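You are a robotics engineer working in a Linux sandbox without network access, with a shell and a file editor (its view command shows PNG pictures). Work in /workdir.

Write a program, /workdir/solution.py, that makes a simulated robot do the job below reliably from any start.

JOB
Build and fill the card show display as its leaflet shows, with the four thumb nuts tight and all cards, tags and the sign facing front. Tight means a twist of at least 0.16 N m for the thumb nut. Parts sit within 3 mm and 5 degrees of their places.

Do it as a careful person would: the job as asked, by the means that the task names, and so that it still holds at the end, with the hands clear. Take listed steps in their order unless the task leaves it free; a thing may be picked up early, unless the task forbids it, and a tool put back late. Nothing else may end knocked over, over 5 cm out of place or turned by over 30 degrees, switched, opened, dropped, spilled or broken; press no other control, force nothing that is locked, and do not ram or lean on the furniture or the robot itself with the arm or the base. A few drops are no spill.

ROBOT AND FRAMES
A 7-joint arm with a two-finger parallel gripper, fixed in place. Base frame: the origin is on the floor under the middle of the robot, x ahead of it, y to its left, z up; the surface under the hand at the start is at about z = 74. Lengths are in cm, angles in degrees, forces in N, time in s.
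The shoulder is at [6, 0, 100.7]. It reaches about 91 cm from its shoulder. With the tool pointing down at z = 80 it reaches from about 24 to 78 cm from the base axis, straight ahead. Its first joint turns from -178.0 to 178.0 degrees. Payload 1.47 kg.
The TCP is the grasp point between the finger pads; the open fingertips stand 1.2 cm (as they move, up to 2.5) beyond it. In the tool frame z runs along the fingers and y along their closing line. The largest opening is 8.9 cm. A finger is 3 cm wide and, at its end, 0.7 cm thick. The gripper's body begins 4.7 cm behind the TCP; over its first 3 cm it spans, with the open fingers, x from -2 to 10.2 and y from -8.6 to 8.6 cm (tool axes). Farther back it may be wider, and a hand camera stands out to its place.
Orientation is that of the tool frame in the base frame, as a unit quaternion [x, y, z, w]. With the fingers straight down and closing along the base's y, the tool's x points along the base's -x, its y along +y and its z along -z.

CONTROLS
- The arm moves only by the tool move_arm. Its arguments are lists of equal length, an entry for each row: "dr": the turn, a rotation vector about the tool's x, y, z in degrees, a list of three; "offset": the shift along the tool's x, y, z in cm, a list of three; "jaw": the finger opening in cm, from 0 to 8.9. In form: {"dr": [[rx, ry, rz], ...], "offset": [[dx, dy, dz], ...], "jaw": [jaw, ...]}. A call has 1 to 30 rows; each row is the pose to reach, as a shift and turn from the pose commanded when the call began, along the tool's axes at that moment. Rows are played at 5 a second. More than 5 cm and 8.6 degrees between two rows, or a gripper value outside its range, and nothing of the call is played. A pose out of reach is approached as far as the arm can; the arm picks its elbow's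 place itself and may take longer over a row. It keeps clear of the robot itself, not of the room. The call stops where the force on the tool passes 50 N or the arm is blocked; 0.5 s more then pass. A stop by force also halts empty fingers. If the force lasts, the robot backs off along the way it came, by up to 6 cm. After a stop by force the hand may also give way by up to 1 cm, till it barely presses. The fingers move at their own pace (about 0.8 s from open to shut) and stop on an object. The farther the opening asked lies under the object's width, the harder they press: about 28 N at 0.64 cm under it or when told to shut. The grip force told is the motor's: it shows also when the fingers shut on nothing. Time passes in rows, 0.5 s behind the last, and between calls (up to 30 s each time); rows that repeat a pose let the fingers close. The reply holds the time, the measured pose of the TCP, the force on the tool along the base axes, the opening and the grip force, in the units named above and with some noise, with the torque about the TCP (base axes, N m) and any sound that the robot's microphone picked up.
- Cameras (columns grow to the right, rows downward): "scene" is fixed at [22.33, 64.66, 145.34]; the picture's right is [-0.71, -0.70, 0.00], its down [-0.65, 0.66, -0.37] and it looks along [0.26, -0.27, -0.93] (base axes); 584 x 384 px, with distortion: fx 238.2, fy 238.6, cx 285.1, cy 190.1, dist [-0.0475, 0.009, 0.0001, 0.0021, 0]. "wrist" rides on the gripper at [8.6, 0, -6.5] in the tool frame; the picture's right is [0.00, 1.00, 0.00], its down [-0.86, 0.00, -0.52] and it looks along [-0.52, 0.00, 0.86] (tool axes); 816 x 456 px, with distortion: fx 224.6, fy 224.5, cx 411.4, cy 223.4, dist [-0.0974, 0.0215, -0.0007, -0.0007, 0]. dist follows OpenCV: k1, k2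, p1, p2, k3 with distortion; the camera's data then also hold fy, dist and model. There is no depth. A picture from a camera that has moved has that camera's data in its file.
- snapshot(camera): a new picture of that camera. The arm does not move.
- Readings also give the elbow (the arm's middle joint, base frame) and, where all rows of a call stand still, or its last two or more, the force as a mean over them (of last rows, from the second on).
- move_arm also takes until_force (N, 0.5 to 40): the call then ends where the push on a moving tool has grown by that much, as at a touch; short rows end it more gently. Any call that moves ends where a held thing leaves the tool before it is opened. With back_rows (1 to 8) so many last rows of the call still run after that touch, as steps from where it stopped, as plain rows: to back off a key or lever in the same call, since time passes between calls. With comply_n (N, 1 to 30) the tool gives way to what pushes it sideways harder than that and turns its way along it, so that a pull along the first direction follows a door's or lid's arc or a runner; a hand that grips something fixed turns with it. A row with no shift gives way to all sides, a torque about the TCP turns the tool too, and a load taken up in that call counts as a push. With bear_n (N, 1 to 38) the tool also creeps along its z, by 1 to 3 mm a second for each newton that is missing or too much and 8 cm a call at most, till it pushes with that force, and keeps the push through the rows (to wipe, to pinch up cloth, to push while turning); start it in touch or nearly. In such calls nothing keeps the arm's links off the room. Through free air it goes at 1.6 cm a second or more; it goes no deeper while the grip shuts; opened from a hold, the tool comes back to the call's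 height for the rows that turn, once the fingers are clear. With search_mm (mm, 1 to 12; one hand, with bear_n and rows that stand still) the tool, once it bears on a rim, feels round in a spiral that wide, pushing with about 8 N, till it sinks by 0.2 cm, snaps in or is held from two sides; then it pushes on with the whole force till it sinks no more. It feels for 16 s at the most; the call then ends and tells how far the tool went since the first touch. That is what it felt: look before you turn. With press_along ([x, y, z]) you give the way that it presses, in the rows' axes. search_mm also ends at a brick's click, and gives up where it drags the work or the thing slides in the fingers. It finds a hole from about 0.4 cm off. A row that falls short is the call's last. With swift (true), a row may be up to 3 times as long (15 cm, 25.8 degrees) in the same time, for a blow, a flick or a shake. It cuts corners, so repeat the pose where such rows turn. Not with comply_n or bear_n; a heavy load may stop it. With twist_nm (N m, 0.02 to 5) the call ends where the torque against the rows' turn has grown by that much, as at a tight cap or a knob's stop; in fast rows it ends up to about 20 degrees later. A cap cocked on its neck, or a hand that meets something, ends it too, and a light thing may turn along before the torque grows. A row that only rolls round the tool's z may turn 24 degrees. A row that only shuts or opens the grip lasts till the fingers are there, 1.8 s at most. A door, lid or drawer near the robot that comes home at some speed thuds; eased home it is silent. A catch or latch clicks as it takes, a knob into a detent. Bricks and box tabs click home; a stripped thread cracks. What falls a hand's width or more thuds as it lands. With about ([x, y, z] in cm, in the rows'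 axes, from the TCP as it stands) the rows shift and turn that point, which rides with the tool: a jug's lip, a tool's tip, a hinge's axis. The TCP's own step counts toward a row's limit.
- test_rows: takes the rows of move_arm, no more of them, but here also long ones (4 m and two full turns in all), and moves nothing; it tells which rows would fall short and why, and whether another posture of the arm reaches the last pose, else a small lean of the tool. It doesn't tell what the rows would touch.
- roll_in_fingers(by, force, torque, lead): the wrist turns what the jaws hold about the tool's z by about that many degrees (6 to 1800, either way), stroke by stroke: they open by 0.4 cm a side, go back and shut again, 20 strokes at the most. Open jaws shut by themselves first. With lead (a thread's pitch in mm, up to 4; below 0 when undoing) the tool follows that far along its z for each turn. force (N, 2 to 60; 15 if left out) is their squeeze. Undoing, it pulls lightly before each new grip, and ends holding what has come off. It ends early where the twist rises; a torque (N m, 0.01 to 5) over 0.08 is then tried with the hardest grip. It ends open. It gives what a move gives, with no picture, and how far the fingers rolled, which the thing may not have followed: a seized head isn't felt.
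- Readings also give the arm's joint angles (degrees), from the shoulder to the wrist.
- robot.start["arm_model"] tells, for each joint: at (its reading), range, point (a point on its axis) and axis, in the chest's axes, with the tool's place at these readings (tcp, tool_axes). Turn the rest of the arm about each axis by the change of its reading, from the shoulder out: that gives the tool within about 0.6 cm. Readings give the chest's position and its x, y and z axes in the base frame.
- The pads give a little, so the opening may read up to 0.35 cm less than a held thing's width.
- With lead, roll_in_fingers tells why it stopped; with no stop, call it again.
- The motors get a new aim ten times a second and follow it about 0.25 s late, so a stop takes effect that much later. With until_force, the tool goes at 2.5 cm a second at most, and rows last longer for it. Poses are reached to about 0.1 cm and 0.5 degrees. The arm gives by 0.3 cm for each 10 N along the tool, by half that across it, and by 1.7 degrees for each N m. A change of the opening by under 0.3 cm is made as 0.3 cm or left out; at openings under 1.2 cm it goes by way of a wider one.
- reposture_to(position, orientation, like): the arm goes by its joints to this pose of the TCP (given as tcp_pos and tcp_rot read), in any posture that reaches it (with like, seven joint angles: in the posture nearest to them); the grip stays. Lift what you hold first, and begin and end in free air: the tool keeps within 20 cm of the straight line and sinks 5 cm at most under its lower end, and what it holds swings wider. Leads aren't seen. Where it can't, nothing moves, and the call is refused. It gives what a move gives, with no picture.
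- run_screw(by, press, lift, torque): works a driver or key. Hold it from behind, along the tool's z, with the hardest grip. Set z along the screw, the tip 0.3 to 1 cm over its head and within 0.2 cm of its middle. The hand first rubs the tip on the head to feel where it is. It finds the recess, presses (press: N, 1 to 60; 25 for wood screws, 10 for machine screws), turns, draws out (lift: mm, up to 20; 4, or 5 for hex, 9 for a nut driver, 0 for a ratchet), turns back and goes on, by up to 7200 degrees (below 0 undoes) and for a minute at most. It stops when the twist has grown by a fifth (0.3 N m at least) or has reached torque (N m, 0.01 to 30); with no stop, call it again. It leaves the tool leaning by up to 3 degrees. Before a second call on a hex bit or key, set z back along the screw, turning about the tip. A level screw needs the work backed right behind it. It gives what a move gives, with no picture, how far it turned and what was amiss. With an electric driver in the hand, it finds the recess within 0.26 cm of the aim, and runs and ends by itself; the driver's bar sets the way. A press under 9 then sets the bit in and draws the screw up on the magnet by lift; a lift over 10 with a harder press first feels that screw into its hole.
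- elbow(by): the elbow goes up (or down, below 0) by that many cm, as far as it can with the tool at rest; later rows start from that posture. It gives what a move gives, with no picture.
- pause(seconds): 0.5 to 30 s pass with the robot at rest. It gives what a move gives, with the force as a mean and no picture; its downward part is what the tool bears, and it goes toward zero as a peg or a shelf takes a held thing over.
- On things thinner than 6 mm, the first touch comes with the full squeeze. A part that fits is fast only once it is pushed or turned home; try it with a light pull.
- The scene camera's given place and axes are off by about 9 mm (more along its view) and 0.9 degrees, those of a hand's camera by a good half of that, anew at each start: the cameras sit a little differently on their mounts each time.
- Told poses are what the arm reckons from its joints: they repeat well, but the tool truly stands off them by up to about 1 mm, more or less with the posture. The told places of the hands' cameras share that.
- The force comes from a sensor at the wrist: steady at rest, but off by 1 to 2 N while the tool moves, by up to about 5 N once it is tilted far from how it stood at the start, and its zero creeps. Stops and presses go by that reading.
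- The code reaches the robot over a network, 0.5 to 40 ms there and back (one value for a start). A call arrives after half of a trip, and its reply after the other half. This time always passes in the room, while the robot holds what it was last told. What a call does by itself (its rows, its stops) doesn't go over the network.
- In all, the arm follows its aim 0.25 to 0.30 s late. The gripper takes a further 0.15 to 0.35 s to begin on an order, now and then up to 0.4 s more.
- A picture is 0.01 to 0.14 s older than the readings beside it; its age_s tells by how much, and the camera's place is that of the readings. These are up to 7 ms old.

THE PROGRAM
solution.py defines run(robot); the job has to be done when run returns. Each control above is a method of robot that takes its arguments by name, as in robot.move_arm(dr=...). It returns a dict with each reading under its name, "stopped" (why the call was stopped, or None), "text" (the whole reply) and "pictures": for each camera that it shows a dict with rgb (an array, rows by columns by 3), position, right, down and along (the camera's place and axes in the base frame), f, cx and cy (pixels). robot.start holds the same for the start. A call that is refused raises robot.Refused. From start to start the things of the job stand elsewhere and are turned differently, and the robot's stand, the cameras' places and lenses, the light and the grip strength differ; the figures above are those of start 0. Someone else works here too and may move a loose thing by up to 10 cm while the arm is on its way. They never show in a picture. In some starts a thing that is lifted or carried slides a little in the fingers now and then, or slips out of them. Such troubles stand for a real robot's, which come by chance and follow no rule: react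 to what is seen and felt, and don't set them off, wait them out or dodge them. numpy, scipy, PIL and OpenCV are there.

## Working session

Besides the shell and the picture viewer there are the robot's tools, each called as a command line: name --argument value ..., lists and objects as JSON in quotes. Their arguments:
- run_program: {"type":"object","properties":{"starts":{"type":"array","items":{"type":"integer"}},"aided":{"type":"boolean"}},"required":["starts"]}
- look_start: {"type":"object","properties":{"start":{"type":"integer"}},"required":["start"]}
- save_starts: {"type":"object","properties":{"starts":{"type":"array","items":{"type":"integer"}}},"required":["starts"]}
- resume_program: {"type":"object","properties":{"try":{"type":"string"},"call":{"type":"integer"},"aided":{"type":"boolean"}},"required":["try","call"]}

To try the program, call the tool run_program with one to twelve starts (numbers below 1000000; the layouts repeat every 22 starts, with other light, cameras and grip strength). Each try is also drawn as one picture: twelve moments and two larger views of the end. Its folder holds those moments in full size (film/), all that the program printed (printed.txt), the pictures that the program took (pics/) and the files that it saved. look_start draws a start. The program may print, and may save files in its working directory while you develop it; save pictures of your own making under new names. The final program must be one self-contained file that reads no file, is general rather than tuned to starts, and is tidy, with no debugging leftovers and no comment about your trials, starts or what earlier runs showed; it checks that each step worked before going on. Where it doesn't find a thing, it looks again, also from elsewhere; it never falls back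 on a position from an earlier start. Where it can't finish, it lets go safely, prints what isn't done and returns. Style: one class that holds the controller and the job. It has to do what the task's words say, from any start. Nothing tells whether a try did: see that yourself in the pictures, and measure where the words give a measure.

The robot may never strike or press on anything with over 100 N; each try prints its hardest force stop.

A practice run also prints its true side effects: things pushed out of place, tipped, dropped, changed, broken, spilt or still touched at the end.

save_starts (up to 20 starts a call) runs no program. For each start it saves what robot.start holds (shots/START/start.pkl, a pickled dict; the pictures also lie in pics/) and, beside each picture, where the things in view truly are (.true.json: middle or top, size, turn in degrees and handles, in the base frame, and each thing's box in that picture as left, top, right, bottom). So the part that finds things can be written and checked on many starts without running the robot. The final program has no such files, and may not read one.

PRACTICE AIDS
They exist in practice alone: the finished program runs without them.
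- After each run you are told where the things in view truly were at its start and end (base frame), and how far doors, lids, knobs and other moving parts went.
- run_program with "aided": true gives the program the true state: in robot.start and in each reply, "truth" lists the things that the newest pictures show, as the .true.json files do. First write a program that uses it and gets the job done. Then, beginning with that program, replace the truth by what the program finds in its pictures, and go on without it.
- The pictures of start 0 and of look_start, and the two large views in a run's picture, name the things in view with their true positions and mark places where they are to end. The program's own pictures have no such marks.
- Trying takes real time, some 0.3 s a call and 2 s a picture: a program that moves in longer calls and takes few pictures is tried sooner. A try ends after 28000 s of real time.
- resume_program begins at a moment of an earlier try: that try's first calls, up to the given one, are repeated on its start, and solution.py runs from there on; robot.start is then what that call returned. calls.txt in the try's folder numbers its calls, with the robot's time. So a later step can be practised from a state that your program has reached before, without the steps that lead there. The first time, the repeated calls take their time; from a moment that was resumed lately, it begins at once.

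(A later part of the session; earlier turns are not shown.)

```bash
cd /workdir; cat src/55_lost.py src/65_detour.py
```

```text
    # ------------------------------------------------------------------ finding a part that fell

    @staticmethod
    def hue(colours):
        """Colours without their brightness."""
        logs = np.log(np.asarray(colours, np.float32) + 20.0)
        return logs - logs.mean(-1, keepdims=True)

    def clues(self, part, view):
        """A view's edge field and how like the part's each pixel's colour is, known things left out."""
        colour = COLOURS[part.kind if part.kind in COLOURS else part.name]
        unlike = (norm(self.hue(view.image) - self.hue(colour), axis=2) / (0.09 + 0.2 * norm(self.hue(colour)))) ** 2
        unlike += (np.log((view.image.mean(2) + 20.0) / (np.mean(colour) + 20.0)) / 0.8) ** 2
        alike, strange = np.exp(-unlike / 2).astype(np.float32), np.ones(unlike.shape, np.float32)
        for thing in self.standing() + [self.fingers(view)]:
            _, pixels, normals, _ = self.seen_edges(thing, view)
            along = 4.0 * normals[:, ::-1] * [-1.0, 1.0]
            cv2.polylines(strange, list(np.rint(np.stack([pixels - along, pixels + along], 1)).astype(np.int32)),
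                          False, 0.25, 2)
            if len(pixels) and thing.shape is part.shape and part.kind not in FLAT:
                cv2.fillConvexPoly(alike, cv2.convexHull(np.rint(pixels).astype(np.int32)), 0.0)
        return np.dstack([self.edge_field(view.image, view.faint, 0.5) * strange[..., None], alike])

    def heights(self, points, cell=0.2):
        """The height of whatever is known to lie under each of some points."""
        low = points.reshape(-1, 3).min(0)[:2]
        cells = np.rint((points[..., :2] - low) / cell).astype(int)
        chart = np.full(cells.reshape(-1, 2).max(0)[::-1] + 1, self.table, np.float32)
        signs = np.array(list(itertools.product((-1.0, 1.0), repeat=3)))
        boxes = self.solids([(t.shape.boxes, t.pose) for t in self.standing() if t.kind != "leaflet"])
        corners = [middle + (signs * half) @ axes.T for middle, axes, half in zip(*boxes)]
        for box in sorted(corners, key=lambda box: box[:, 2].max()):
            outline = cv2.convexHull(np.rint((box[:, :2] - low) / cell).astype(np.int32))
            cv2.fillConvexPoly(chart, outline, float(box[:, 2].max()))
        return chart[cells[..., 1], cells[..., 0]]

    def guesses(self, part, spread, count):
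        """Random poses in which a part may have come to rest; most parts fall over their foot."""
        dice, middle = self.dice, self.weight_point(part)
        rolls = np.choose(dice.integers(4, size=count), [
            dice.normal(0.0, 12.0, count), dice.uniform(-180.0, 180.0, count),
            dice.normal(95.0, 15.0, count), dice.normal(-95.0, 15.0, count)])
        if part.kind in LYING:
            rolls = dice.choice(LYING[part.kind], count)
        wild = dice.random((2, count)) < (1.0 if part.kind == "nut" else 0.25)
        yaws = self.yaw_of(part.pose) + np.where(wild[0], dice.uniform(-180.0, 180.0, count),
                                                 dice.normal(0.0, 6.0, count))
        pitches = dice.normal(0.0, 3.0, count) * (1.0 + 3.0 * wild[1]) * (part.kind != "nut")
        poses = np.tile(np.eye(4), (count, 1, 1))
        poses[:, :3, :3] = Rotation.from_euler("ZYX", np.c_[yaws, pitches, rolls], degrees=True).as_matrix()
        poses[:, :3, 3] = self.carry(part.pose, middle) - poses[:, :3, :3] @ middle
        poses[:, :2, 3] += dice.normal(0.0, spread, (count, 2)) * dice.choice((0.3, 1.0), (count, 1))
        outline = part.shape.edges[::1 + len(part.shape.edges) // 50, :3]
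        points = outline @ poses[:, :3, :3].transpose(0, 2, 1) + poses[:, None, :3, 3]
        sunk = (np.abs(rolls) < 12.0) * dice.uniform(-0.7, 1.3, count).clip(0.0, 1.0)
        poses[:, 2, 3] += (self.heights(points) - points[..., 2]).max(1) - sunk * HOLDER_DEPTH.get(part.kind, 0.0)
        return poses

    def likeness(self, part, poses, views, fields, samples):
        """How well each of many poses of a part meets the edge fields of some views."""
        edges = part.shape.edges[self.dice.permutation(len(part.shape.edges))[:samples]].astype(np.float32)
        scores = []
        for some in np.array_split(poses, 1 + len(poses) // 4000):
            turns = some[:, :3, :3].transpose(0, 2, 1)
            points, along = edges[:, :3] @ turns + some[:, None, :3, 3], edges[:, 3:6] @ turns
            inner = points - 0.17 * (edges[:, 6:9] + edges[:, 9:12]) @ turns
            found = total = 0.0
            for view, field in zip(views, fields):
                camera = self.camera(view)
                sight = (turns @ (camera[:3, 3] - some[:, :3, 3])[..., None])[..., 0]
                facing = np.maximum(*(sight @ edges[:, face].T for face in (slice(6, 9), slice(9, 12)))) > 0.0
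                local, run = (points - camera[:3, 3]) @ camera[:3, :3], along @ camera[:3, :3]
                u, v = (run[..., i] * local[..., 2] - local[..., i] * run[..., 2] for i in (0, 1))
                seen = self.sample(field, self.project(view, points))
                edge = (seen[..., 0] * (v * v - u * u) - seen[..., 1] * 2 * u * v) / (u * u + v * v + 1e-6)
                alike = self.sample(field, self.project(view, inner))[..., 2]
                found += (facing * (edge * (0.25 + 0.75 * alike) + (0.5 if part.kind == "nut" else 0.1) * alike)).sum(1)
                total += facing.sum(1)
            scores.append(found / np.maximum(total, 1))
        return np.concatenate(scores)

    def likely_poses(self, part, views, clues, spread):
        """The best few of many guessed poses, each of which has climbed toward the pictures."""
        poses = np.vstack([part.pose[None], self.guesses(part, spread, 60000)])
        middle = self.weight_point(part)
        freedom = np.repeat([1.0, 140.0 / max(SIZES[part.kind])], 3)
        if part.kind == "nut":
            freedom[2:5] = 0.0
        for blur, keep, brood, step in ((3.0, 1500, 1, 0.0), (2.5, 600, 14, 0.35), (2.0, 250, 24, 0.25),
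                                        (1.5, 100, 40, 0.15), (1.0, 60, 60, 0.1), (1.0, 30, 60, 0.05)):
            fields = [cv2.GaussianBlur(field, (0, 0), blur) for field in clues]
            steps = self.dice.normal(0.0, step, (len(poses), brood, 6)) * freedom
            steps[:, 0] = 0.0
            moves = self.twists(steps.reshape(-1, 6)).reshape(-1, brood, 4, 4)
            places = (poses[:, :3, :3] @ middle + poses[:, :3, 3])[:, None] + steps[..., :3]
            poses = moves @ poses[:, None]
            poses[..., :3, 3] = places - poses[..., :3, :3] @ middle
            scores = self.likeness(part, poses.reshape(-1, 4, 4), views, fields, 80 if step else 40).reshape(-1, brood)
            order = np.argsort(-scores.max(1))
            best = order, scores.argmax(1)[order]
            sorts = np.rint(np.c_[places[best] / 0.7, 2.5 * poses[best][:, :3, 2]])
            first = np.sort(np.unique(sorts, axis=0, return_index=True)[1])[:keep]
            poses = poses[best][first]
        return list(poses)

    def likeliest(self, part, views, spread, hints):
        """A stand-in at the pose that the pictures bear out best, and its support."""
        clues, found = [self.clues(part, view) for view in views], []
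        fields = [cv2.GaussianBlur(field, (0, 0), 1.0) for field in clues]
        middle, tilt = self.weight_point(part), 2.5 if part.kind == "nut" else 5.0
        others = [self.carry(t.pose, middle) for t in self.standing() if t.kind == part.kind]
        for pose in hints + [part.pose] + self.likely_poses(part, views, clues, spread):
            probe = self.probe(part)
            probe.pose = pose
            support = self.fit(probe, views, (0.3, 0.3, 0.2, tilt, tilt, 6.0),
                               self.pose(*self.carry(pose, middle)), (3.0, 2.0, 1.5, 1.5))
            if all(norm(self.carry(probe.pose, middle) - other) > 1.0 for other in others):
                score = support + self.likeness(part, probe.pose[None], views, fields, 200)[0]
                found.append((score + 0.03 * probe.pose[2, 2], support, probe))
        self.log("  likeliest", *["%.2f/%.2f/%d" % (f[0], f[1], np.degrees(np.arccos(f[2].pose[2, 2]))) for f in sorted(found, key=lambda f: -f[0])[:5]])
        return max(found, key=lambda option: option[0], default=(0.0, 0.0, part))[1:]

    def bedded(self, part, pose):
        """The pose, tipped a little till the part rests on what lies under it, if that is near."""
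        middle, outline = self.weight_point(part), part.shape.edges[:, :3]
        levers = np.array([norm(np.cross(axis, outline - middle), axis=1).max() for axis in (X, Y, Z)])
        tips = self.dice.normal(0.0, 0.2, (3000, 3)) * self.dice.random((3000, 1))
        turns = Rotation.from_rotvec((tips / levers) @ pose[:3, :3].T * [1.0, 1.0, 0.0]).as_matrix() @ pose[:3, :3]
        points = self.carry(pose, middle) + (outline - middle) @ turns.transpose(0, 2, 1)
        rises = (self.heights(points, 0.1) - points[..., 2]).max(1)
        best = np.argmin(rises + 0.15 * norm(tips, axis=1))
        if abs(rises[best]) > 0.3:
            return pose
        bedded = np.eye(4)
        bedded[:3] = np.c_[turns[best], self.carry(pose, middle) - turns[best] @ middle + rises[best] * Z]
        return bedded

    def misprint(self, probe, views):
        """How badly the print on a flat part's faces agrees with its pose."""
        length, thickness, height = SIZES[probe.kind]
        levels, total = np.linspace(0.08, 0.92, 15), 0.0
        for view in views:
            sight = self.carry(inv(probe.pose), self.camera(view)[:3, 3]) - height / 2 * Z
            points = self.carry(probe.pose, np.stack(np.broadcast_arrays(
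                np.linspace(-0.35, 0.35, 40) * length, np.sign(sight[1]) * thickness / 2,
                levels[:, None] * height), -1))
            shown = ~self.hidden(view, points.reshape(-1, 3), probe).reshape(len(levels), -1).any(1)
            grey = np.log(self.sample(view.image, self.project(view, points)).mean(2) + 10.0)
            ink = np.minimum(1.0, (grey - cv2.blur(grey, (15, 1))).std(1) / 0.08)
            low, high = PRINT[probe.kind][int(sight[1] > 0.0)]
            total += (shown * (ink - (low < levels) * (levels < high)) ** 2).mean() * (sight[1] / norm(sight)) ** 2
        return total

    def turned_right(self, part, pose, views):
        """Of the poses with the same outline, the one that the print and the former pose speak for."""
        if part.kind == "nut":
            return pose @ self.pose(yaw=np.degrees(np.arctan2(-pose[2, 0], pose[2, 1])))
        if part.kind not in FLAT:
            return pose
        middle, options = self.pose(z=SIZES[part.kind][2] / 2), []
        for yaw, roll in itertools.product((0.0, 180.0), repeat=2):
            probe = self.probe(part)
            probe.pose = pose @ middle @ self.pose(yaw=yaw, roll=roll) @ inv(middle)
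            kept = (probe.pose[:3, :3] * part.pose[:3, :3]).sum(0) @ (0.03, 0.0, 0.015)
            options.append((self.misprint(probe, views) - kept, probe.pose))
        self.log("  print", np.array([option[0] for option in options]))
        return min(options, key=lambda option: option[0])[1]

    def free_slots(self, kind, part):
        """The tray with a kind's holders, and the slots in it that hold nothing but this part."""
        name, slots = self.holder_slots(kind)
        tray = self.named[name]
        return tray, [slot for slot in slots
                      if all(norm((tray.pose @ slot - t.pose)[:3, 3]) > 1.5 for t in self.standing(part))]

    def sits_in(self, part, seat):
        x, y, z = self.between(seat, part.pose)[:3]
        along, up = (seat[:3, :3].T @ part.pose[:3, axis] for axis in (0, 2))
        return (np.hypot(x, y) < 0.4 and -0.4 < z < HOME.get(part.kind, 0.3) and up[2] > 0.985
                and (part.kind == "nut" or along[0] > 0.998))

    def find_lost(self, step):
        """Finds the part that isn't where it was: in its seat, in a holder or wherever it fell."""
        part, self.jaw = self.lost, OPEN
        point = np.r_[part.pose[:2, 3], self.table + 1.0 + SIZES[part.kind][2] / 2]
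        self.log("LOST", part.name or part.kind, point)
        for distance, spread, turns in ((26.0, 5.0, (-110.0, 0.0, 110.0)), (40.0, 14.0, (-135.0, -45.0, 45.0, 135.0))):
            views = [self.view_of(point, distance, turn, 10.0) for turn in turns]
            for station in map(self.named.get, STATIONS):
                if norm(station.pose[:2, 3] - point[:2]) < 22.0 and not self.align(station, views, 1.2):
                    self.search(station)
            tray, slots = self.free_slots(part.kind, part)
            hints = [self.seat(step)] + [tray.pose @ slot for slot in slots]
            if part.kind in LYING:
                hints += [other.pose for other in self.loose_parts(part.kind, views, point, 5.0 + 2.0 * spread, 1)]
            _, probe = self.likeliest(part, views, spread, hints)
            close = self.sights(probe, 3)
            support, probe = self.likeliest(probe, close, 0.7, hints)
            if support > 0.55:
                break
        else:
            raise RuntimeError("it can't be found")
        part.pose = self.turned_right(part, self.bedded(part, probe.pose), close + views)
        part.name, part.carrier, self.lost = None if part.kind in COLOURS else part.name, None, None
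        self.log("  found", support, int(np.degrees(np.arccos(part.pose[2, 2]))), self.chk(part))
        for slot, yaw in itertools.product(slots, (0.0, 180.0)):
            if self.sits_in(part, tray.pose @ slot @ self.pose(yaw=yaw)):
                part.pose, part.carrier = tray.pose @ slot @ self.pose(yaw=yaw), tray
        if any(self.sits_in(part, seat) for seat in self.twins(part.kind, self.seat(step))):
            self.take_as_placed(part, step)

    # ------------------------------------------------------------------ detours
    # A part that no usual grasp takes to its seat is first set down elsewhere, turned as needed.

    def odd_grasps(self, part):
        """Ways to hold a part between any two opposite faces, at any angle."""
        low, high = np.array(CORES.get(part.kind, part.shape.boxes[0]))
        own, grasps = [(part.shape.boxes, np.eye(4))], []
        pad = np.stack(np.meshgrid(np.arange(-1.475, 1.5, 0.05), 0.0, np.arange(-2.975, 0.0, 0.05)), -1).reshape(-1, 3)
        for axis in GRIP_AXES[part.kind]:
            width, (closing, first, second) = (high - low)[axis], np.roll(np.eye(3), -axis, axis=0)
            ticks = [(a - 0.7, a + 0.06, b - 0.06, b + 0.7) if b - a < 1.6 else np.linspace(a + 0.3, b - 0.3, 7)
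                     for a, b in zip(low, high)]
            ticks[axis] = [(low + high)[axis] / 2]
            opening = np.clip(width + 0.9, 1.8, OPEN)
            hands = [[(self.hand_boxes(gap), self.pose(z=-back))] for gap, back in ((width + 0.1, 0.0), (opening, 2.5))]
            for angle, corner, side in itertools.product(np.radians(range(0, 360, 15)), itertools.product(*ticks),
                                                         (1.5, -1.5)):
                tips, ahead = np.eye(4), np.cos(angle) * first + np.sin(angle) * second
                tips[:3] = np.c_[np.cross(closing, ahead), closing, ahead, corner + side * np.cross(closing, ahead)]
                points = self.carry(tips, pad)
                touched = points[((points > low) & (points < high)).all(1)]
                if len(touched) < 16:
                    continue
                cost = 6.0 + 20.0 / np.sqrt(len(touched)) + 0.4 * norm(touched.mean(0) - self.weight_point(part))
                poses = [tips @ self.pose(z=-self.fingertip(width), yaw=yaw) for yaw in (0.0, 180.0)]
                grasps += [SimpleNamespace(cost=cost, pose=pose, width=width, opening=opening) for pose in poses
                           if all(self.gaps([pose], hand, own)[0] > 0.02 for hand in hands)]
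        return grasps

    def stood(self, part, **turn):
        """The pose, so turned, in which a part stands over the origin."""
        pose = self.pose(**turn)
        points = self.carry(pose, part.shape.edges[:, :3])
        return self.shifted(pose, -np.r_[(points.min(0) + points.max(0))[:2] / 2, points[:, 2].min()])

    def free_spots(self, tray):
        """The two places on a tray with the most room round them."""
        grid = np.stack(np.meshgrid(np.arange(-12.5, 12.6, 0.5), np.arange(-15.5, 15.6, 0.5), TRAY_TOP), -1)[:, :, 0]
        bare = np.abs(self.heights(self.carry(tray.pose, grid)) - self.table - TRAY_TOP) < 0.3
        room, spots = cv2.distanceTransform(bare.astype(np.uint8), cv2.DIST_L2, 5), []
        for _ in range(2):
            spots.append(grid.reshape(-1, 3)[room.argmax()])
            room[norm(grid - spots[-1], axis=2) < 7.0] = 0.0
        return spots

    def rests(self, part):
        """Where a part can be left: on which tray, in which pose there, and how deep in a slot."""
        rests = []
        slot_kinds = [(part.kind, 0.0)] + [("tag", 90.0), ("tag", -90.0)] * (part.kind == "sign")
        for (kind, pitch), yaw in itertools.product(slot_kinds, (0.0, 180.0)):
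            tray, slots = self.free_slots(kind, part)
            rests += [SimpleNamespace(tray=tray, pose=slot @ self.stood(part, yaw=yaw, pitch=pitch),
                                      depth=HOLDER_DEPTH[kind]) for slot in slots]
        rolls = {"nut": (0.0, 90.0), "rail": (0.0,)}.get(part.kind, (90.0, -90.0))
        for tray in map(self.named.get, STATIONS[1:]):
            for spot, roll, yaw in itertools.product(self.free_spots(tray), rolls, range(0, 360, 45)):
                pose = self.pose(*spot + 0.3 * (part.kind == "nut") * Z) @ self.stood(part, yaw=yaw, roll=roll)
                lifted = self.shifted(tray.pose @ pose, 0.7 * Z)
                if self.gaps([lifted], [(part.shape.boxes, np.eye(4))], self.world(part))[0] > 0.5:
                    rests.append(SimpleNamespace(tray=tray, pose=pose, depth=0.0))
        return rests

    def drags(self, part):
        """Where the shut fingers can drag a flat part that lies, and their pose on it."""
        if part.kind not in FLAT or abs(part.pose[2, 1]) < 0.8:
            return []
        middle, outline = self.weight_point(part), part.shape.edges[:, :3]
        point, yaw = self.carry(part.pose, middle), self.yaw_of(part.pose)
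        level = self.pose(yaw=yaw, roll=np.copysign(90.0, part.pose[2, 1]))
        level = self.shifted(level, point - self.carry(level, middle))
        tools = [self.hand(point + SIZES[part.kind][1] / 2 * Z, yaw + heading, tilt) @ self.pose(z=-self.fingertip(0.0))
                 for heading in range(0, 360, 90) for tilt in (0.0, 20.0)]
        strains = [self.strain(self.shifted(tool, 0.6 * Z), part, 0.0) + 5.0 * abs(tool[2, 0]) for tool in tools]
        drags = []
        for heading, length in itertools.product(range(0, 360, 45), (1.0, 1.5, 2.0, 2.5, 3.5)):
            shift = length * self.pose(yaw=yaw + heading)[:3, 0]
            ground = self.heights(self.carry(level, outline) + shift)
            drop = (ground.max() + SIZES[part.kind][1] / 2 - point[2]) * Z
            way = [self.shifted(level, share * shift + drop + 0.1 * Z) for share in np.linspace(0.0, 1.0, 8)]
            gaps = self.gaps(way, [(part.shape.boxes, np.eye(4))], self.world(part))
            if drop[2] < 0.1 and (ground > ground.max() - 0.05).mean() > 0.7 and np.diff(gaps).min() > -0.02:
                cost, best = min((strain + self.strain(self.shifted(tool, shift + drop + 0.6 * Z), part, 0.0), number)
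                                 for number, (strain, tool) in enumerate(zip(strains, tools)))
                drags.append(SimpleNamespace(cost=25.0 + cost, pose=self.shifted(level, shift + drop),
                                             tool=tools[best], shift=shift))
        return drags

    def drag(self, part, way):
        """Drags a lying part into the open with the shut fingers."""
        self.jaw = 0.0
        self.travel(self.shifted(way.tool, 3.0 * Z))
        if not self.slide(-4.0 * Z, 0.1, until_force=3.0):
            raise RuntimeError("it isn't felt where it is seen")
        self.slide(way.shift, 0.25, bear_n=3.5)
        self.log("  dragged", self.between(self.shifted(way.tool, way.shift), self.tool()), *self.fm())
        self.slide(3.0 * Z, 1.0)
        part.pose, self.lost = way.pose, part

    def lean_costs(self, tools):
        """A rough cost of many tool poses, from how they lean; infinite near the table."""
        lean, roll = self.lean(tools), np.degrees(np.abs(tools[..., 2, 1]))
        boxes = self.hand_boxes(OPEN)[[0, 1, -3, -1]]
        boxes[:2, :, 1] = 0.0
        upward = tools[..., 2, None, None, :3]
        lowest = tools[..., 2, 3] + (upward * boxes).min(-2).sum(-1).min(-1)
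        return np.where((lean < 76.0) & (roll < 35.0) & (lowest > self.table), (lean / 30.0) ** 2 + (roll / 12.0) ** 2, np.inf)

    def detour_strain(self, part, pose, grasp):
        tool = self.shifted(pose @ grasp.pose, 0.08 * Z)
        if self.clearance([tool @ self.pose(z=-back) for back in (3.0, 7.0)], grasp.opening, but=[part]).min() < 0.3:
            return np.inf
        return self.strain(tool, part, grasp.opening, grasp.width)

    def plan_detour(self, part, seats):
        """The start, first grasp and first rest of the cheapest chain that ends in a usual grasp.

        Strains are worked out only for the chain that looks best, till one holds up.
        """
        grasps, rests = self.grasps(part.kind) + self.odd_grasps(part), self.rests(part)
        starts = [SimpleNamespace(cost=0.0, pose=pose, tool=None) for pose in self.twins(part.kind, part.pose)[::3]]
        starts += self.drags(part)
        poses = np.array([rest.tray.pose @ rest.pose for rest in rests] + [start.pose for start in starts])
        costs = self.lean_costs(poses[:, None] @ np.array([grasp.pose for grasp in grasps])) + 2.0
        costs[len(rests):] += [[start.cost] for start in starts]
        fees = np.array([grasp.cost for grasp in grasps]) + 10.0 + self.dice.random(len(grasps))
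        finish, checked = np.array([self.best_grasp(part, seats, pose)[0] for pose in poses[:len(rests)]]), set()
        for _ in range(3000 * bool(rests)):
            arrivals, value = [], finish
            for _ in range(3):
                arrivals.append(costs[:len(rests)] + value[:, None])
                departures = costs + arrivals[-1].min(0) + fees
                value = np.minimum(finish, departures[:len(rests)].min(1))
            place, chain = len(rests) + departures[len(rests):].min(1).argmin(), []
            if np.isinf(departures[place].min()):
                break
            for arrival in arrivals[::-1]:
                onward = costs[place] + arrival.min(0) + fees
                if chain and finish[place] <= onward.min():
                    break
                chain += [(place, onward.argmin()), (arrival[:, onward.argmin()].argmin(), onward.argmin())]
                place = chain[-1][0]
            if checked.issuperset(chain):
                self.log("  plan", len(checked), *["%d:%.1f+%.0f w%.1f l%d" % (p, costs[p, g], fees[g], grasps[g].width, np.degrees(np.arcsin((poses[p] @ grasps[g].pose)[2, 0]))) for p, g in chain], finish[place])
                return starts[chain[0][0] - len(rests)], grasps[chain[0][1]], rests[chain[1][0]]
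            for place, grasp in set(chain) - checked:
                costs[place, grasp] += self.detour_strain(part, poses[place], grasps[grasp]) - 2.0
                checked.add((place, grasp))
        raise RuntimeError("it can't be grasped where it is")

    def put(self, rest):
        """Sets the held part down on a rest; where it has come to lie is then to be seen."""
        part = self.held
        seat = self.hover(lambda: rest.tray.pose @ rest.pose, rest.tray, rest.depth)
        if rest.depth:
            self.slot_in(seat, rest.depth)
        elif not self.slide(-5.0 * Z, 0.1, until_force=3.0):
            raise RuntimeError("the tray isn't felt")
        part.pose = self.tool() @ self.grip
        self.release(part, self.width)
        self.travel(self.vantage(self.carry(part.pose, self.weight_point(part)), 26.0))
        self.lost = part
```

```bash
cd /workdir; cat src/60_hand.py
```

```text
    # ------------------------------------------------------------------ grasps

    def grasps(self, kind):
        """The usual ways to hold a part: the tool's pose in its frame, its width, the opening before."""
        length, thickness, height = SIZES[kind]
        tip, ways = self.fingertip(thickness), []
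        if kind == "nut":
            ways = [(4.0 * abs(x), self.hand((0.0, 0.0, 0.25 + tip), heading) @ self.pose(x))
                    for heading in range(0, 360, 15) for x in (0.0, 0.7, -0.7)]
        for heading, sign in ((0.0, 1.0), (180.0, -1.0)) * (kind != "nut"):
            if kind == "side":
                ways += [(abs(lean) / 5.0, self.hand((2.7, 0.0, 5.9), heading, sign * lean) @ self.pose(z=1.5 - tip))
                         for lean in (0, 10, -10, 20, -20)]
            elif kind == "rail":
                ways += [(abs(x) + 4.0 * (z > 1.0), self.hand((x, 0.0, z + tip), heading))
                         for x in (0.0, 1.5, -1.5, 3.0, -3.0) for z in (0.45, 1.4)]
            elif kind == "card":
                for lean in (0, 10, -10, 20, -20, 30, -30, 45, -45, 60, -60, 75, -75):
                    pads = self.hand((2.5 * np.sin(np.radians(lean)), 0.0, height - 1.6 - abs(lean) / 75.0),
                                     heading, sign * lean)
                    if sign * lean <= 10:
                        ways.append((abs(lean) / 6.0, pads @ self.pose(z=1.5 - tip)))
            else:
                for lean in (0, 10, -10, 20, -20, 30, -30):
                    low = GRIP_HEIGHT[kind] + 1.5 * abs(np.sin(np.radians(lean)))
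                    ways.append((abs(lean) / 4.0, self.hand((0.0, 0.0, low), heading, sign * lean)
                                 @ self.pose(z=-tip)))
        spares = ((0.0, 2.8), (2.0, 1.6)) if kind == "card" else ((0.0, 1.6), (2.0, 0.8))
        return [SimpleNamespace(cost=cost + extra, pose=pose, width=thickness, opening=max(1.8, thickness + spare))
                for cost, pose in ways for extra, spare in spares]

    def strain(self, tool, part, opening, width=None):
        """How awkward it is to take or leave a part at a tool pose; infinite if it can't be."""
        stretch = max(self.stretch(self.shifted(tool, 2.5 * Z)), self.stretch(tool @ self.pose(z=-4.0)))
        if stretch > ARM_SPAN - 0.3 or tool[2, 2] > -0.2 or abs(tool[2, 1]) > 0.7:
            return np.inf
        shut = self.clearance([tool], width or SIZES[part.kind][1], but=[part])[0]
        gaps = self.clearance([tool, self.shifted(tool, 0.9 * Z)], opening, but=[part])
        angles = self.posture(tool) if min(shut, gaps[0]) >= 0.1 else None
        if angles is None or angles[5] < 5.0 or abs(angles[4]) > 130.0:
            return np.inf
        roll = max(abs(angles[6]), abs(angles[6] + self.wrap(self.wrist_roll(tool) - angles[6])))
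        if roll > 165.0 and self.lean(tool) > STEEP:
            return np.inf
        failed = sum(norm(self.between(other, tool) / np.repeat([15.0, 20.0], 3)) < 1.0 for other in self.unreached)
        return (6.0 * max(0.0, 1.0 - gaps[1]) + max(0.0, roll - 145.0) / 15.0 + roll / 200.0 + 30.0 * failed
                + max(0.0, angles[3] - 140.0) / 4.0 + max(0.0, 20.0 - angles[5]) / 2.0
                + 0.7 * max(0.0, stretch - ARM_SPAN + 3.0))

    def seat_strain(self, tool, part):
        """The strain of leaving a part; a nut's strokes should swing the camera past the robot."""
        strain = self.strain(tool, part, self.release_opening(part))
        return strain + (abs(self.wrist_roll(tool) + 90.0) / 10.0 if part.kind == "nut" else 0.0)

    def best_grasp(self, part, seats, start=None):
        """The cost of the cheapest usual grasp that takes a part to one of seats, and that grasp."""
        start = part.pose if start is None else start
        best = np.inf, None
        for grasp in sorted(self.grasps(part.kind), key=lambda grasp: grasp.cost):
            cost = grasp.cost
            if cost < best[0]:
                cost += self.strain(start @ grasp.pose, part, grasp.opening)
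            if cost < best[0] and seats:
                cost += min(self.seat_strain(seat @ grasp.pose, part) for seat in seats)
            if cost < best[0]:
                best = cost, grasp
        return best

    @staticmethod
    def release_opening(part):
        return max(1.8, SIZES[part.kind][1] + 1.0)

    # ------------------------------------------------------------------ seats

    def stud(self, side, level):
        x, z = STUDS[level == "upper"]
        return self.carry(self.named[side + " side"].pose, np.array([x, 0.0, z]))

    def seat(self, step):
        """The pose in which a step's part ends, from where its carriers are now."""
        name, kind, carrier, x, y = step
        base = self.named[carrier].pose
        if kind == "side":
            return base @ self.pose(x, y, PLINTH_TOP - ENTRY[kind], 90.0)
        if kind == "rail":
            left, right = (self.stud(side, name.split()[0]) for side in ("left", "right"))
            return self.pose(*(left + right) / 2, np.degrees(np.arctan2(*(right - left)[1::-1])))
        if kind == "nut":
            level, side, _ = name.split()
            return self.pose(*self.stud(side, level) + SIZES["rail"][2] * Z)
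        return base @ self.pose(x, y, PLINTH_TOP - ENTRY[kind])

    def twins(self, kind, pose):
        """The poses that are as good as this one."""
        count = {"rail": 2, "nut": 24}.get(kind, 1)
        return [pose @ self.pose(yaw=360.0 * i / count) for i in range(count)]

    # ------------------------------------------------------------------ taking and setting down

    def update(self, thing, views, rough=False):
        """Refits a standing thing, with all it carries; tells whether it is where it was."""
        probe = self.probe(thing)
        support = self.refit(probe, views, rough)
        moved = self.between(thing.pose, probe.pose)
        self.log("  update", thing.name or thing.kind, support, self.support(probe, views, True), moved)
        if support < 0.5 or self.support(probe, views, crosswise=True) < 0.35 or norm(moved[:2]) > 0.9:
            return False
        self.relocate(thing, probe.pose)
        return True

    def watch(self, view):
        """Refits the held part in the fingers, where it may have slid or swung."""
        probe, tips = self.probe(self.held), view.tool @ self.pose(z=self.fingertip(self.width) - 0.3)
        probe.pose = view.tool @ self.grip
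        self.sweep(probe, [view], (0.4, 0, 1.0, 0, 10.0, 0), (5, 1, 11, 1, 21, 1), tips, 1.5)
        support = self.fit(probe, [view], (0.1, 0.05, 0.2, 0.2, 1.0, 0.2), tips)
        self.log("  watch", support, self.support(probe, [view], True), self.between(view.tool @ self.grip, probe.pose), self.chk())
        if support > 0.5:
            self.grip = inv(view.tool) @ probe.pose

    def station_of(self, thing):
        return thing if thing.carrier is None else self.station_of(thing.carrier)

    def behind(self, part, grasp):
        """How far a part reaches back from the TCP in a grasp."""
        return -self.carry(inv(grasp.pose), part.shape.edges[:, :3])[:, 2].min()

    def approach(self, part, grasp):
        """Brings the open hand over a part and makes sure of its place."""
        self.log("pick", part.name, grasp.pose[:3, 3], -(part.pose @ grasp.pose)[2, :3], grasp.width, grasp.opening)
        self.jaw = grasp.opening
        back = self.behind(part, grasp) + 5.5 + STUD_LENGTH * (part.kind == "side")
        self.travel(self.within_reach(part.pose @ grasp.pose @ self.pose(z=-back)))
        view = self.look()
        if part.carrier is None and not self.update(part, [view], rough=True):
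            self.lost = part
            raise RuntimeError("it isn't where it was")
        if part.carrier is not None and not self.align(self.station_of(part), [view]):
            self.search(self.station_of(part))
            raise RuntimeError("its tray isn't where it was")

    def feel_ground(self, goal, grasp):
        """The goal, at the height where the shut fingertips just clear what the part lies on."""
        if not self.slide(-1.2 * Z, 0.05, until_force=2.5):
            return goal
        growth = (self.fingertip(grasp.width) - self.fingertip(grasp.opening)) * -goal[2, 2]
        self.log("  ground", self.tool()[2, 3] + growth + 0.05 - goal[2, 3], *self.fm())
        return self.shifted(goal, (self.tool()[2, 3] + growth + 0.05 - goal[2, 3]) * Z)

    def pick(self, part, grasp):
        self.approach(part, grasp)
        goal = part.pose @ grasp.pose
        thin = part.carrier is None and self.clearance([self.shifted(goal, -0.15 * Z)], grasp.width, but=[part])[0] < 0.0
        self.travel(goal @ self.pose(z=-self.behind(part, grasp) - 3.3))
        missed = self.move(self.shifted(goal, 0.5 * thin * Z), 0.4, until_force=6.0)
        if not missed:
            goal = self.feel_ground(goal, grasp) if thin else goal
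            self.home_in(goal)
            self.set_jaw(0.0)
            self.log("  gripped", self.opening(), *self.fm(), self.between(goal, self.tool()), np.array(self.now["joint angles"]))
            missed = not 0.9 * grasp.width - 0.08 < self.opening() < grasp.width + 0.15
        if missed:
            self.set_jaw(grasp.opening)
            self.move(self.within_reach(self.aim @ self.pose(z=-4.0)), 1.0)
            self.lost = part
            raise RuntimeError("the fingers missed it")
        slip = self.between(self.tool(), goal) * [1.0, 0.0, 1.0, 0.0, 1.0, 0.0]
        self.held, self.grip, self.width, part.carrier = part, self.twists(slip) @ inv(grasp.pose), grasp.width, None
        self.slide((HOLDER_DEPTH.get(part.kind, 0.5) + 0.8) * Z, 0.2, comply_n=2.0)
        self.log("  lifted", self.opening(), *self.fm(), self.chk())

    def above(self, seat, height, x=0.0, y=0.0):
        """The tool's pose that holds the part over a seat, x along it and y across it."""
        across = seat[:3, 1]
        return self.shifted(seat, x * np.cross(across, Z) + y * across + height * Z) @ inv(self.grip)

    def height_over(self, seat):
        return (self.tool() @ self.grip - seat)[2, 3]

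    def hover(self, seat, carrier, entry):
        """Brings the held part over seat(), as seen from there; gives that seat."""
        part, station = self.held, self.station_of(carrier)
        twin = min(self.twins(part.kind, np.eye(4)),
                   key=lambda twin: self.seat_strain(seat() @ twin @ inv(self.grip), part))
        for _ in range(3):
            self.travel(self.within_reach(self.above(seat() @ twin, entry + 8.0)))
            if self.align(station, [self.look()]):
                break
            self.search(station)
        else:
            raise RuntimeError(f"the {station.name} isn't where it is seen")
        self.travel(self.above(seat() @ twin, entry + (2.5 if part.kind in HOLDER_DEPTH else 1.8)))
        view = self.look()
        self.log("  held", self.chk())
        if part.kind == "rail" or self.width != SIZES[part.kind][1]:
            self.watch(view)
        self.align(station, [view], 0.15)
        if carrier.kind == "rail":
            self.update(carrier, [view])
        return seat() @ twin

    def corners(self, part):
        length, _, height = SIZES[part.kind]
        return np.array([(x, 0.0, z) for x in (-length / 2, length / 2) for z in (0.0, height)])

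    @staticmethod
    def weight_point(part):
        return np.array([0.8, 0.0, 2.9]) if part.kind == "side" else SIZES[part.kind][2] / 2 * Z

    def touch_rim(self, seat, rim, pitch, gap):
        """Touches down beside the slot with the held part pitched; gives its supposed pose then."""
        pose = seat @ self.pose(pitch=pitch)
        lowest = self.carry(pose, self.corners(self.held))[:, 2].min()
        self.move(self.above(pose, rim + gap - lowest, y=RIM_ASIDE[self.held.kind]), 1.0)
        if not self.slide(-(gap + 0.8 + abs(pitch) / 5.0) * Z, 0.08, until_force=3.0):
            raise RuntimeError("the slot's rim isn't felt")
        touch = self.tool() @ self.grip
        self.slide((0.5 + abs(pitch) / 5.0) * Z, 0.5)
        return touch

    def feel_foot(self, seat, entry, gap, thorough):
        """Feels how far the held part has slid and swung in the fingers, by its foot's corners."""
        corners, pitches = self.corners(self.held), np.arange(-6.0, 6.1, 0.25)
        rim = self.carry(seat, corners)[:, 2].min() + entry
        weight = self.weight_point(self.held)
        swings = [self.pose(*weight, pitch=pitch) @ self.pose(*-weight) for pitch in pitches]
        for _ in range(5):
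            touches, pitch = [self.touch_rim(seat, rim, 0.0, gap)], 0.0
            slid = self.carry(touches[0], corners)[:, 2].min() - rim
            self.log("  rim", slid, self.chk())
            if self.held.kind != "nut" and (thorough or slid > 0.12):
                touches += [self.touch_rim(seat, rim + slid, pitch, 0.7) for pitch in (6.0, -6.0)]
                lowest = np.array([[self.carry(touch @ swing, corners)[:, 2].min() for touch in touches]
                                   for swing in swings])
                best = np.argmin(lowest.std(1) + 0.002 * np.abs(pitches))
                self.grip, slid, pitch = self.grip @ swings[best], lowest[best].mean() - rim, pitches[best]
                self.log("  swung", pitch, lowest[best] - rim)
            self.grip = inv(self.tool()) @ self.shifted(self.tool() @ self.grip, -slid * Z)
            self.log("  felt", self.chk())
            if abs(pitch) < 3.0:
                return
            gap, thorough = 1.0, True

    def tap_in(self, seat, entry, taps, home):
        """Taps the held part round its seat till it goes in, and pushes it down to home."""
        jams = 0
        for x, y in taps:
            self.home_in(self.above(seat, entry + 0.35, x, y), 0.07, 0.25 if self.held.kind == "rail" else 0.35)
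            self.slide(-0.9 * Z, 0.05, until_force=4.5)
            self.log("  tap", np.array([x, y]), self.height_over(seat) - entry)
            if self.height_over(seat) < entry - 0.13:
                self.slide(-(self.height_over(seat) + 0.5) * Z, 0.1, until_force=6.5, comply_n=2.0)
                self.log("  home", self.between(seat, self.tool() @ self.grip), *self.fm())
                if self.height_over(seat) < home:
                    return True
            depth = entry - self.height_over(seat)
            self.slide(max(0.3, depth + 0.35) * Z, 0.2, comply_n=2.0)
            jams += depth > 0.4
            if jams == 2 or depth < -0.2:
                break
        return False

    def slot_in(self, seat, entry):
        """Stands the held side, card, tag or sign in its slot."""
        for attempt, count in enumerate((9, 25, 25, len(TAPS))):
            self.feel_foot(seat, entry, 1.0 if attempt else 2.5, attempt > 0)
            if self.tap_in(seat, entry, TAPS[:count], 0.25):
                return
        raise RuntimeError("it doesn't go into its slot")

    def start_nut(self, seat):
        """Sets the held nut on the first turn of its stud."""
        self.feel_foot(seat, ENTRY["nut"], 1.5, False)
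        if not self.tap_in(seat, ENTRY["nut"], TAPS[:9], HOME["nut"]):
            self.home_in(self.above(seat, ENTRY["nut"] + 0.3))
            self.rows(np.zeros((3, 6)), bear_n=8.0, search_mm=4.0)
            self.log("  search", self.between(seat, self.tool() @ self.grip))
            if self.height_over(seat) > HOME["nut"]:
                raise RuntimeError("it doesn't go onto its stud")

    def tighten(self, nut):
        """Rolls a started nut down its stud, and makes sure that it takes the twist."""
        self.jaw = SIZES["nut"][1] + 1.2
        goal = min((self.hand(nut.pose[:3, 3] + (0.85 + self.fingertip(2.4)) * Z, heading)
                    for heading in range(0, 360, 15)), key=lambda tool: self.seat_strain(tool, nut))
        self.travel(self.shifted(goal, 3.5 * Z))
        if self.move(goal, 0.5, until_force=6.0):
            raise RuntimeError("the fingers met something")
        self.home_in(goal)
        for _ in range(6):
            reply = self.call("roll_in_fingers", by=1800.0, force=15.0, torque=NUT_TWIST, lead=1.0)
            self.log("  roll", reply["text"].split("]]")[-1].split("\n"), self.between(nut.pose, self.tool()))
            if reply["stopped"]:
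                self.set_jaw(0.0)
                nut.loose = not self.move(self.aim @ self.pose(yaw=12.0), twist_nm=0.18)
                self.log("  tight", not nut.loose, *self.fm())
                self.set_jaw(SIZES["nut"][1] + 1.0)
                if not nut.loose:
                    return self.release(nut, SIZES["nut"][1])
        raise RuntimeError("it doesn't get tight")

    def release(self, part, width):
        """Opens a little first, so that the fingers steady the part, and draws the hand back."""
        self.held = None
        if part.kind in HOLDER_DEPTH:
            self.set_jaw(width + 0.3)
            self.call("pause", seconds=0.5)
        self.set_jaw(np.clip(width + 1.0, 1.8, OPEN))
        self.move(self.within_reach(self.aim @ self.pose(z=-7.0 if part.kind == "side" else -4.0)), 1.0)

    # ------------------------------------------------------------------ standing parts steady

    @staticmethod
    def sway(part, lean, height):
        """How far back a flat part is at some height when it leans on its slot's rim."""
        return np.sign(lean) * PLAY / 2 + (height - ENTRY[part.kind]) * np.tan(np.radians(lean))

    def nudge(self, part, tool, lean):
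        """The tool's pose, shifted across a flat part so that one finger pushes it to this lean."""
        _, thickness, height = SIZES[part.kind]
        local, opening, way = inv(part.pose) @ tool, self.release_opening(part), np.sign(lean)
        pad = self.carry(local, np.array([
            (x, -way * np.sign(local[1, 1]) * opening / 2, self.fingertip(opening) - back)
            for x in (-1.4, 1.4) for back in np.linspace(0.1, 3.0, 30)]))
        pad = pad[pad[:, 2] < height]
        gaps = way * (self.sway(part, lean, pad[:, 2]) - pad[:, 1]) - thickness / 2
        return self.shifted(tool, way * gaps.min() * part.pose[:3, 1])

    def straddle(self, part):
        """A free tool pose with the fingertips on both sides of a flat part's top."""
        opening, height = self.release_opening(part), SIZES[part.kind][2]
        options = []
        for heading, roll, tilt in itertools.product((0.0, 180.0), (0, 15, 25, 32, 40, -15, -25, -32, -40),
                                                     (0, 10, -10, 20, -20)):
            tips = self.pose(roll=roll) @ self.hand((0.0, 0.0, 0.0), heading, tilt)
            tips[2, 3] = height - 0.65 - opening / 2 * abs(tips[2, 1]) + 1.3 * abs(tips[2, 0])
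            options.append((abs(roll) / 4.0 + abs(tilt) / 4.0,
                            part.pose @ tips @ self.pose(z=-self.fingertip(opening))))
        best = np.inf, None
        for cost, tool in sorted(options, key=lambda option: option[0]):
            if cost < best[0]:
                cost += self.strain(tool, part, opening)
            if cost < best[0]:
                way = [self.nudge(part, tool, lean) for lean in self.leans(part)] + [tool @ self.pose(z=-3.0)]
                if self.clearance(way, opening, but=[part]).min() > 0.25:
                    best = cost, tool
        if best[1] is None:
            raise RuntimeError("it leans and can't be reached")
        return best[1]

    @staticmethod
    def full_lean(part):
        return np.degrees(PLAY / ENTRY[part.kind])

    def leans(self, part):
        return self.full_lean(part) * np.array([-0.75, 0.27])

    def steady(self, part, top):
        """Leaves a flat part, whose top stands off by top, resting lightly on its slot's back rim.

        Bolt upright it only balances on its thin foot, and the least jolt would tip it as far as
        the slot lets it. A push to the front levers its foot to the back; then it is pushed back.
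        """
        tool = self.straddle(part)
        tool = (self.nudge(part, tool, 0.01) + self.nudge(part, tool, -0.01)) / 2
        start = self.shifted(tool, top * part.pose[:3, 1])
        self.jaw = self.release_opening(part)
        self.travel(self.within_reach(start @ self.pose(z=-3.0)))
        if self.move(start, 0.5, until_force=4.0):
            raise RuntimeError("the fingers met something")
        for lean in self.leans(part):
            goal = self.nudge(part, tool, lean)
            self.move(goal, 0.15, until_force=4.0)
            self.log("  nudge", lean, self.between(goal, self.tool())[:3], self.chk(part))
        self.move(self.shifted(tool, self.sway(part, lean, SIZES[part.kind][2]) * part.pose[:3, 1]), 0.3)
        self.move(self.within_reach(self.aim @ self.pose(z=-4.0)), 1.0)

    def stance(self, part, views):
        """How far back the top of a part in its seat stands off, or None if it isn't seen there."""
        self.align(self.station_of(part), views, 0.3)
        pivot, found = part.pose @ self.pose(z=ENTRY[part.kind] / 2), []
        for lean in np.linspace(-1.0, 1.0, 13) if part.kind in FLAT else [0.0]:
            probe = self.probe(part)
            probe.pose = pivot @ self.pose(roll=lean * self.full_lean(part)) @ inv(pivot) @ part.pose
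            if part.kind not in FLAT:
                self.sweep(probe, views, (0, 0, 0.3, 0, 0, 0), (1, 1, 5, 1, 1, 1))
            support = self.fit(probe, views, (0.1, 0.05, 0.15, 0.1 + 0.9 * (part.kind in FLAT), 0.3, 0.5), pivot)
            found.append((support, self.between(part.pose, probe.pose @ self.pose(z=SIZES[part.kind][2]))[1]))
        support, top = max(found)
        self.log("  stance", part.name, support, top, self.chk(part))
        return top if support > 0.5 else None

    def over(self, part):
        """A free tool pose just above a part, with the camera in line with it, or None."""
        tools = [part.pose @ self.hand((0.0, 0.0, part.shape.boxes[:, 1, 2].max() + height), heading)
                 for heading in (0.0, 180.0) for height in (5.5, 7.5)]
        tools = [tool for tool in map(self.within_reach, tools) if self.clearance([tool], self.jaw)[0] > 1.2]
        return min(tools, default=None, key=lambda tool: self.strain(tool, part, self.jaw) + tool[2, 3] / 2.0
                   + norm(self.between(self.aim, tool)[3:]) / 60.0)

    def inspect(self, part):
        """Makes sure that a part sits in its seat, and sets it right where it leans."""
        for _ in range(5):
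            tool, top = self.over(part), None
            if tool is not None:
                self.travel(tool)
                top = self.stance(part, [self.look()])
            if top is None:
                top = self.stance(part, self.sights(part, 3))
            if top is None:
                self.lost = self.named.pop(part.name)
                raise RuntimeError("it isn't seen in its place")
            if part.kind not in FLAT:
                return
            if not part.loose and abs(top) < self.sway(part, LEAN_LIMIT[part.kind], SIZES[part.kind][2]):
                return
            part.loose = False
            self.steady(part, top)
        raise RuntimeError("it doesn't stay upright")
```

```bash
cd /workdir; cat src/70_job.py src/90_run.py; cat dev/debug.py dev/r1.py dev/r2.py
```

```text
    # ------------------------------------------------------------------ the job

    def take_as_placed(self, part, step):
        self.named[step[0]], part.name, part.carrier, part.pose = part, step[0], self.named[step[2]], self.seat(step)
        part.loose = part.kind in FLAT + ("nut",)

    def place(self, step):
        part, kind = self.held, step[1]
        seat = self.hover(lambda: self.seat(step), self.named[step[2]], ENTRY[kind])
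        if kind == "nut":
            self.start_nut(seat)
        elif kind != "rail":
            self.slot_in(seat, ENTRY[kind])
        elif not self.tap_in(seat, ENTRY[kind], TAPS[:25], HOME[kind]):
            raise RuntimeError("it doesn't go onto its studs")
        self.take_as_placed(part, step)
        if kind in FLAT:
            foot = self.between(part.pose, self.tool() @ self.grip)[1]
            part.pose = part.pose @ self.pose(y=np.clip(0.0, foot - PLAY / 2, foot + PLAY / 2))
        self.release(part, self.width)

    def fetch(self, step):
        """Picks a step's part up, for its seat or else for a detour."""
        name, kind = step[:2]
        if np.abs(self.now["joint angles"])[[2, 4]].max() > 60.0:
            self.unwind(self.bearing(self.tool()))
        seats = [] if kind == "nut" else self.twins(kind, self.seat(step))
        parts = [t for t in self.things if t.kind == kind and t.name in (None, name)]
        if not parts:
            self.lost = self.add_thing(self.new_thing(kind, self.named["kit tray"].pose))
            return
        part = min(parts, key=lambda t: self.best_grasp(t, seats)[0])
        grasp, self.detour = self.best_grasp(part, seats)[1], None
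        if grasp is None:
            start, grasp, self.detour = self.plan_detour(part, seats)
            if start.tool is not None:
                return self.drag(part, start)
            part.pose = start.pose
        self.pick(part, grasp)

    def attempt(self, step):
        """Takes a step on from wherever it stands."""
        for _ in range(20):
            if self.lost is not None:
                self.find_lost(step)
            elif step[0] in self.named:
                part = self.named[step[0]]
                if part.kind == "nut" and part.loose:
                    self.tighten(part)
                return self.inspect(part)
            elif self.held is None:
                self.fetch(step)
            elif self.detour is None:
                self.place(step)
            else:
                self.put(self.detour)
        raise RuntimeError("it doesn't come to stand right")

    def back_off(self):
        """Frees the hand after something went wrong."""
        if self.held is None and self.lost is None:
            self.set_jaw(min(OPEN, self.opening() + 1.2 * (self.jaw == 0.0)))
        self.move(self.within_reach(self.shifted(self.tool(), 4.0 * Z)), 1.0)

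    def do(self, step):
        self.log("STEP", step[0])
        for tries_left in range(7, -1, -1):
            try:
                return self.attempt(step)
            except RuntimeError as trouble:
                self.log("RETRY", trouble, self.trouble())
                if not tries_left:
                    raise
                self.back_off()

    def let_go(self):
        """Sets down what the hand holds: on the handiest rest, or else right where it is."""
        part = self.held
        grasp = SimpleNamespace(pose=inv(self.grip), width=self.width, opening=min(OPEN, self.width + 1.0))
        rests = sorted(self.rests(part), key=lambda rest: self.detour_strain(part, rest.tray.pose @ rest.pose, grasp))
        for rest in rests[:2]:
            with contextlib.suppress(RuntimeError):
                if self.held is not None:
                    self.put(rest)
        if self.held is not None:
            self.slide((self.table - self.aim[2, 3]) * Z, 0.3, until_force=3.0)
            self.release(part, self.width)

    def run(self):
        """Takes the leaflet's steps, looks the filled display over once more and stands clear."""
        undone = [step[0] for step in STEPS]
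        try:
            self.explore()
            for step in STEPS:
                self.do(step)
                undone.remove(step[0])
            for step in STEPS:
                if step[1] in FLAT:
                    undone = [step[0]]
                    self.do(step)
        except RuntimeError as trouble:
            print(f"Not done: {', '.join(undone)}. At the first of these, {trouble}.")
        else:
            print("The display is built and filled.")
        with contextlib.suppress(RuntimeError):
            if self.held is not None:
                self.let_go()
        with contextlib.suppress(RuntimeError):
            self.unwind(25.0)


def run(robot):
    DisplayBuilder(robot).run()


import pickle, time, os, sys, traceback
class Dbg(DisplayBuilder):
    nview=0
    def log(s,*a):
        with open('log.txt','a') as f: print('[%.0f]'%s.now['clock'],*[np.array2string(x,precision=2,suppress_small=True,max_line_width=250) if isinstance(x,np.ndarray) else (round(float(x),3) if isinstance(x,(float,np.floating)) else x) for x in a],file=f)
    ncall=0
    def call(s,control,**a):
        try: r=super().call(control,**a)
        except RuntimeError as e:
            with open('rec.pkl','ab') as f: pickle.dump((control,a,str(e)),f)
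            raise
        s.ncall+=1
        with open('rec.pkl','ab') as f:
            if s.ncall==1: pickle.dump(dict(s.robot.start),f)
            pickle.dump((control,a,dict(r,held=s.held and (s.held.kind,s.held.name,s.grip),jaw=s.jaw,mount_error=s.mount_error,table=s.table,world=s.snapshot_world() if control=='snapshot' else None)),f)
        with open('calls.log','a') as f:
            print(s.ncall,control,sys._getframe(2).f_code.co_name,{k:(v if k not in('dr','offset','jaw') else (len(v),np.round(v[-1],2).tolist())) for k,v in a.items()},'|',' ; '.join(l for l in r['text'].split('\n') if not l.startswith(('chest','elbow','joints allow'))),file=f)
        return r
    def save(s,tag):
        d={k:v for k,v in s.__dict__.items() if k not in('robot','now','view')}
        pickle.dump(d,open('state_%s.pkl'%tag,'wb')); s.log('SAVED',tag,'call',s.ncall)
    @classmethod
    def resume(cls,robot,path):
        s=cls.__new__(cls); s.__dict__.update(pickle.load(open(path,'rb'))); s.robot=robot; s.now=robot.start; s.ncall=0; s.patch(); s.view=s.make_view(pickle.load(open('/workdir/'+path.split('/workdir/')[-1].rsplit('/',1)[0]+'/rec.pkl','rb'))['pictures']['wrist']); return s
    def patch(s):
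        s.shapes=s.make_shapes()
        for t in s.things: t.shape=s.shapes[t.kind]
        for k,v in dict(dice=np.random.default_rng(1),width=0.0,detour=None,unreached=[]).items(): s.__dict__.setdefault(k,v)
    toss=None
    def pick(s,part,grasp):
        super().pick(part,grasp)
        if s.toss is None or s.detour is not None: return
        (lift,*a),s.toss=s.toss,None
        s.slide(lift*Z,1.5); s.move(s.aim@s.twists(a))
        part.pose=s.tool()@s.grip; s.held=None; s.lost=part; s.jaw=s.width+1.5
        s.rows(np.array([[0,0,-1.5*i,0,0,0] for i in (0,0,0,1,2,3)],float))
        raise RuntimeError('TOSSED')
    def put(s,rest):
        super().put(rest); s.nt+=1; s.save('put%d'%s.nt)
    def find_lost(s,step):
        super().find_lost(step); s.nt+=1; s.save('found%d'%s.nt)
    def true(s,word,near=None):
        L=[t for t in s.now.get('truth') or [] if word in t['name']]
        if not L: return None
        near=s.tool()[:3,3] if near is None else near
        return min(L,key=lambda t:norm(np.array(t['centre'])-near))
    WORD={'side':'stepped','rail':'rail','nut':'nut','card':'card slab','tag':'tag','sign':'sign'}
    def chk(s,part=None):
        pose=s.tool()@s.grip if part is None else part.pose; part=part or s.held
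        c=s.carry(pose,np.array([0,0,part.shape.boxes[:,1,2].max()/2])); t=s.true(s.WORD[part.kind],c)
        if not t: return 'T:-'
        d=(np.array(t['centre'])-[0,0,TABLE-s.table]-c)@pose[:3,:3]
        return 'T:%.1f %.1f %.1f tilt %d%s'%(*d,t['tilt'],' !!' if norm(d)>.4 or t['tilt']>2 else '')
    def snapshot_world(s):
        ix=lambda c: None if c is None else [i for i,t in enumerate(s.things) if t is c][0]
        return [(t.kind,t.name,t.pose,ix(t.carrier),t is s.held,t is s.lost) for t in s.things]
    nt=0
    def trouble(s):
        s.nt+=1; s.save('retry%d'%s.nt); return [(t['name'],t['centre'],t['yaw'],t['tilt']) for t in s.now.get('truth') or [] if t['tilt']>8 and 'rail' not in t['name']]
    def fm(s): return np.array(s.now.get('mean force',s.now['wrist_force'])),np.array(s.now['moment'])
    def tilts(s):
        T={}
        for c in ('scene','wrist'):
            for t in s.robot.snapshot(camera=c).get('truth') or []: T[t['name'][:3]]=t['tilt']
            s.ncall+=1
            with open('rec.pkl','ab') as f: pickle.dump(('x',{},'-'),f)
            with open('calls.log','a') as f: print(s.ncall,'tilts',file=f)
        return ' '.join('%s%d'%kv for kv in T.items() if kv[1])
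def run(robot):
    b=Dbg(robot)
    try:
        b.explore(); b.save('explored')
        for st in STEPS: b.do(st); b.save(st[0].replace(' ','_'))
        b.log('TILTS',b.tilts())
        for st in STEPS[8:]: b.do(st)
        b.unwind(25.0); b.look(); b.log('END',b.tilts())
    except Exception: b.log('FAIL',traceback.format_exc()); print(traceback.format_exc()[-100:])
def run(robot):
    b=Dbg.resume(robot,'/workdir/runs/016_start108/state_upper_right_nut.pkl')
    try:
        for st,toss in zip(STEPS[8:12],((2,0,.7,0,4,0,3),(1,0,-.7,0,-4,0,0),(3,0,.8,0,-5,2,-4),(1,0,.6,0,5,0,0))):
            b.toss=toss; b.do(st); b.save(st[0].replace(' ','_'))
    except Exception: b.log('FAIL',traceback.format_exc()); print(traceback.format_exc()[-300:])
```

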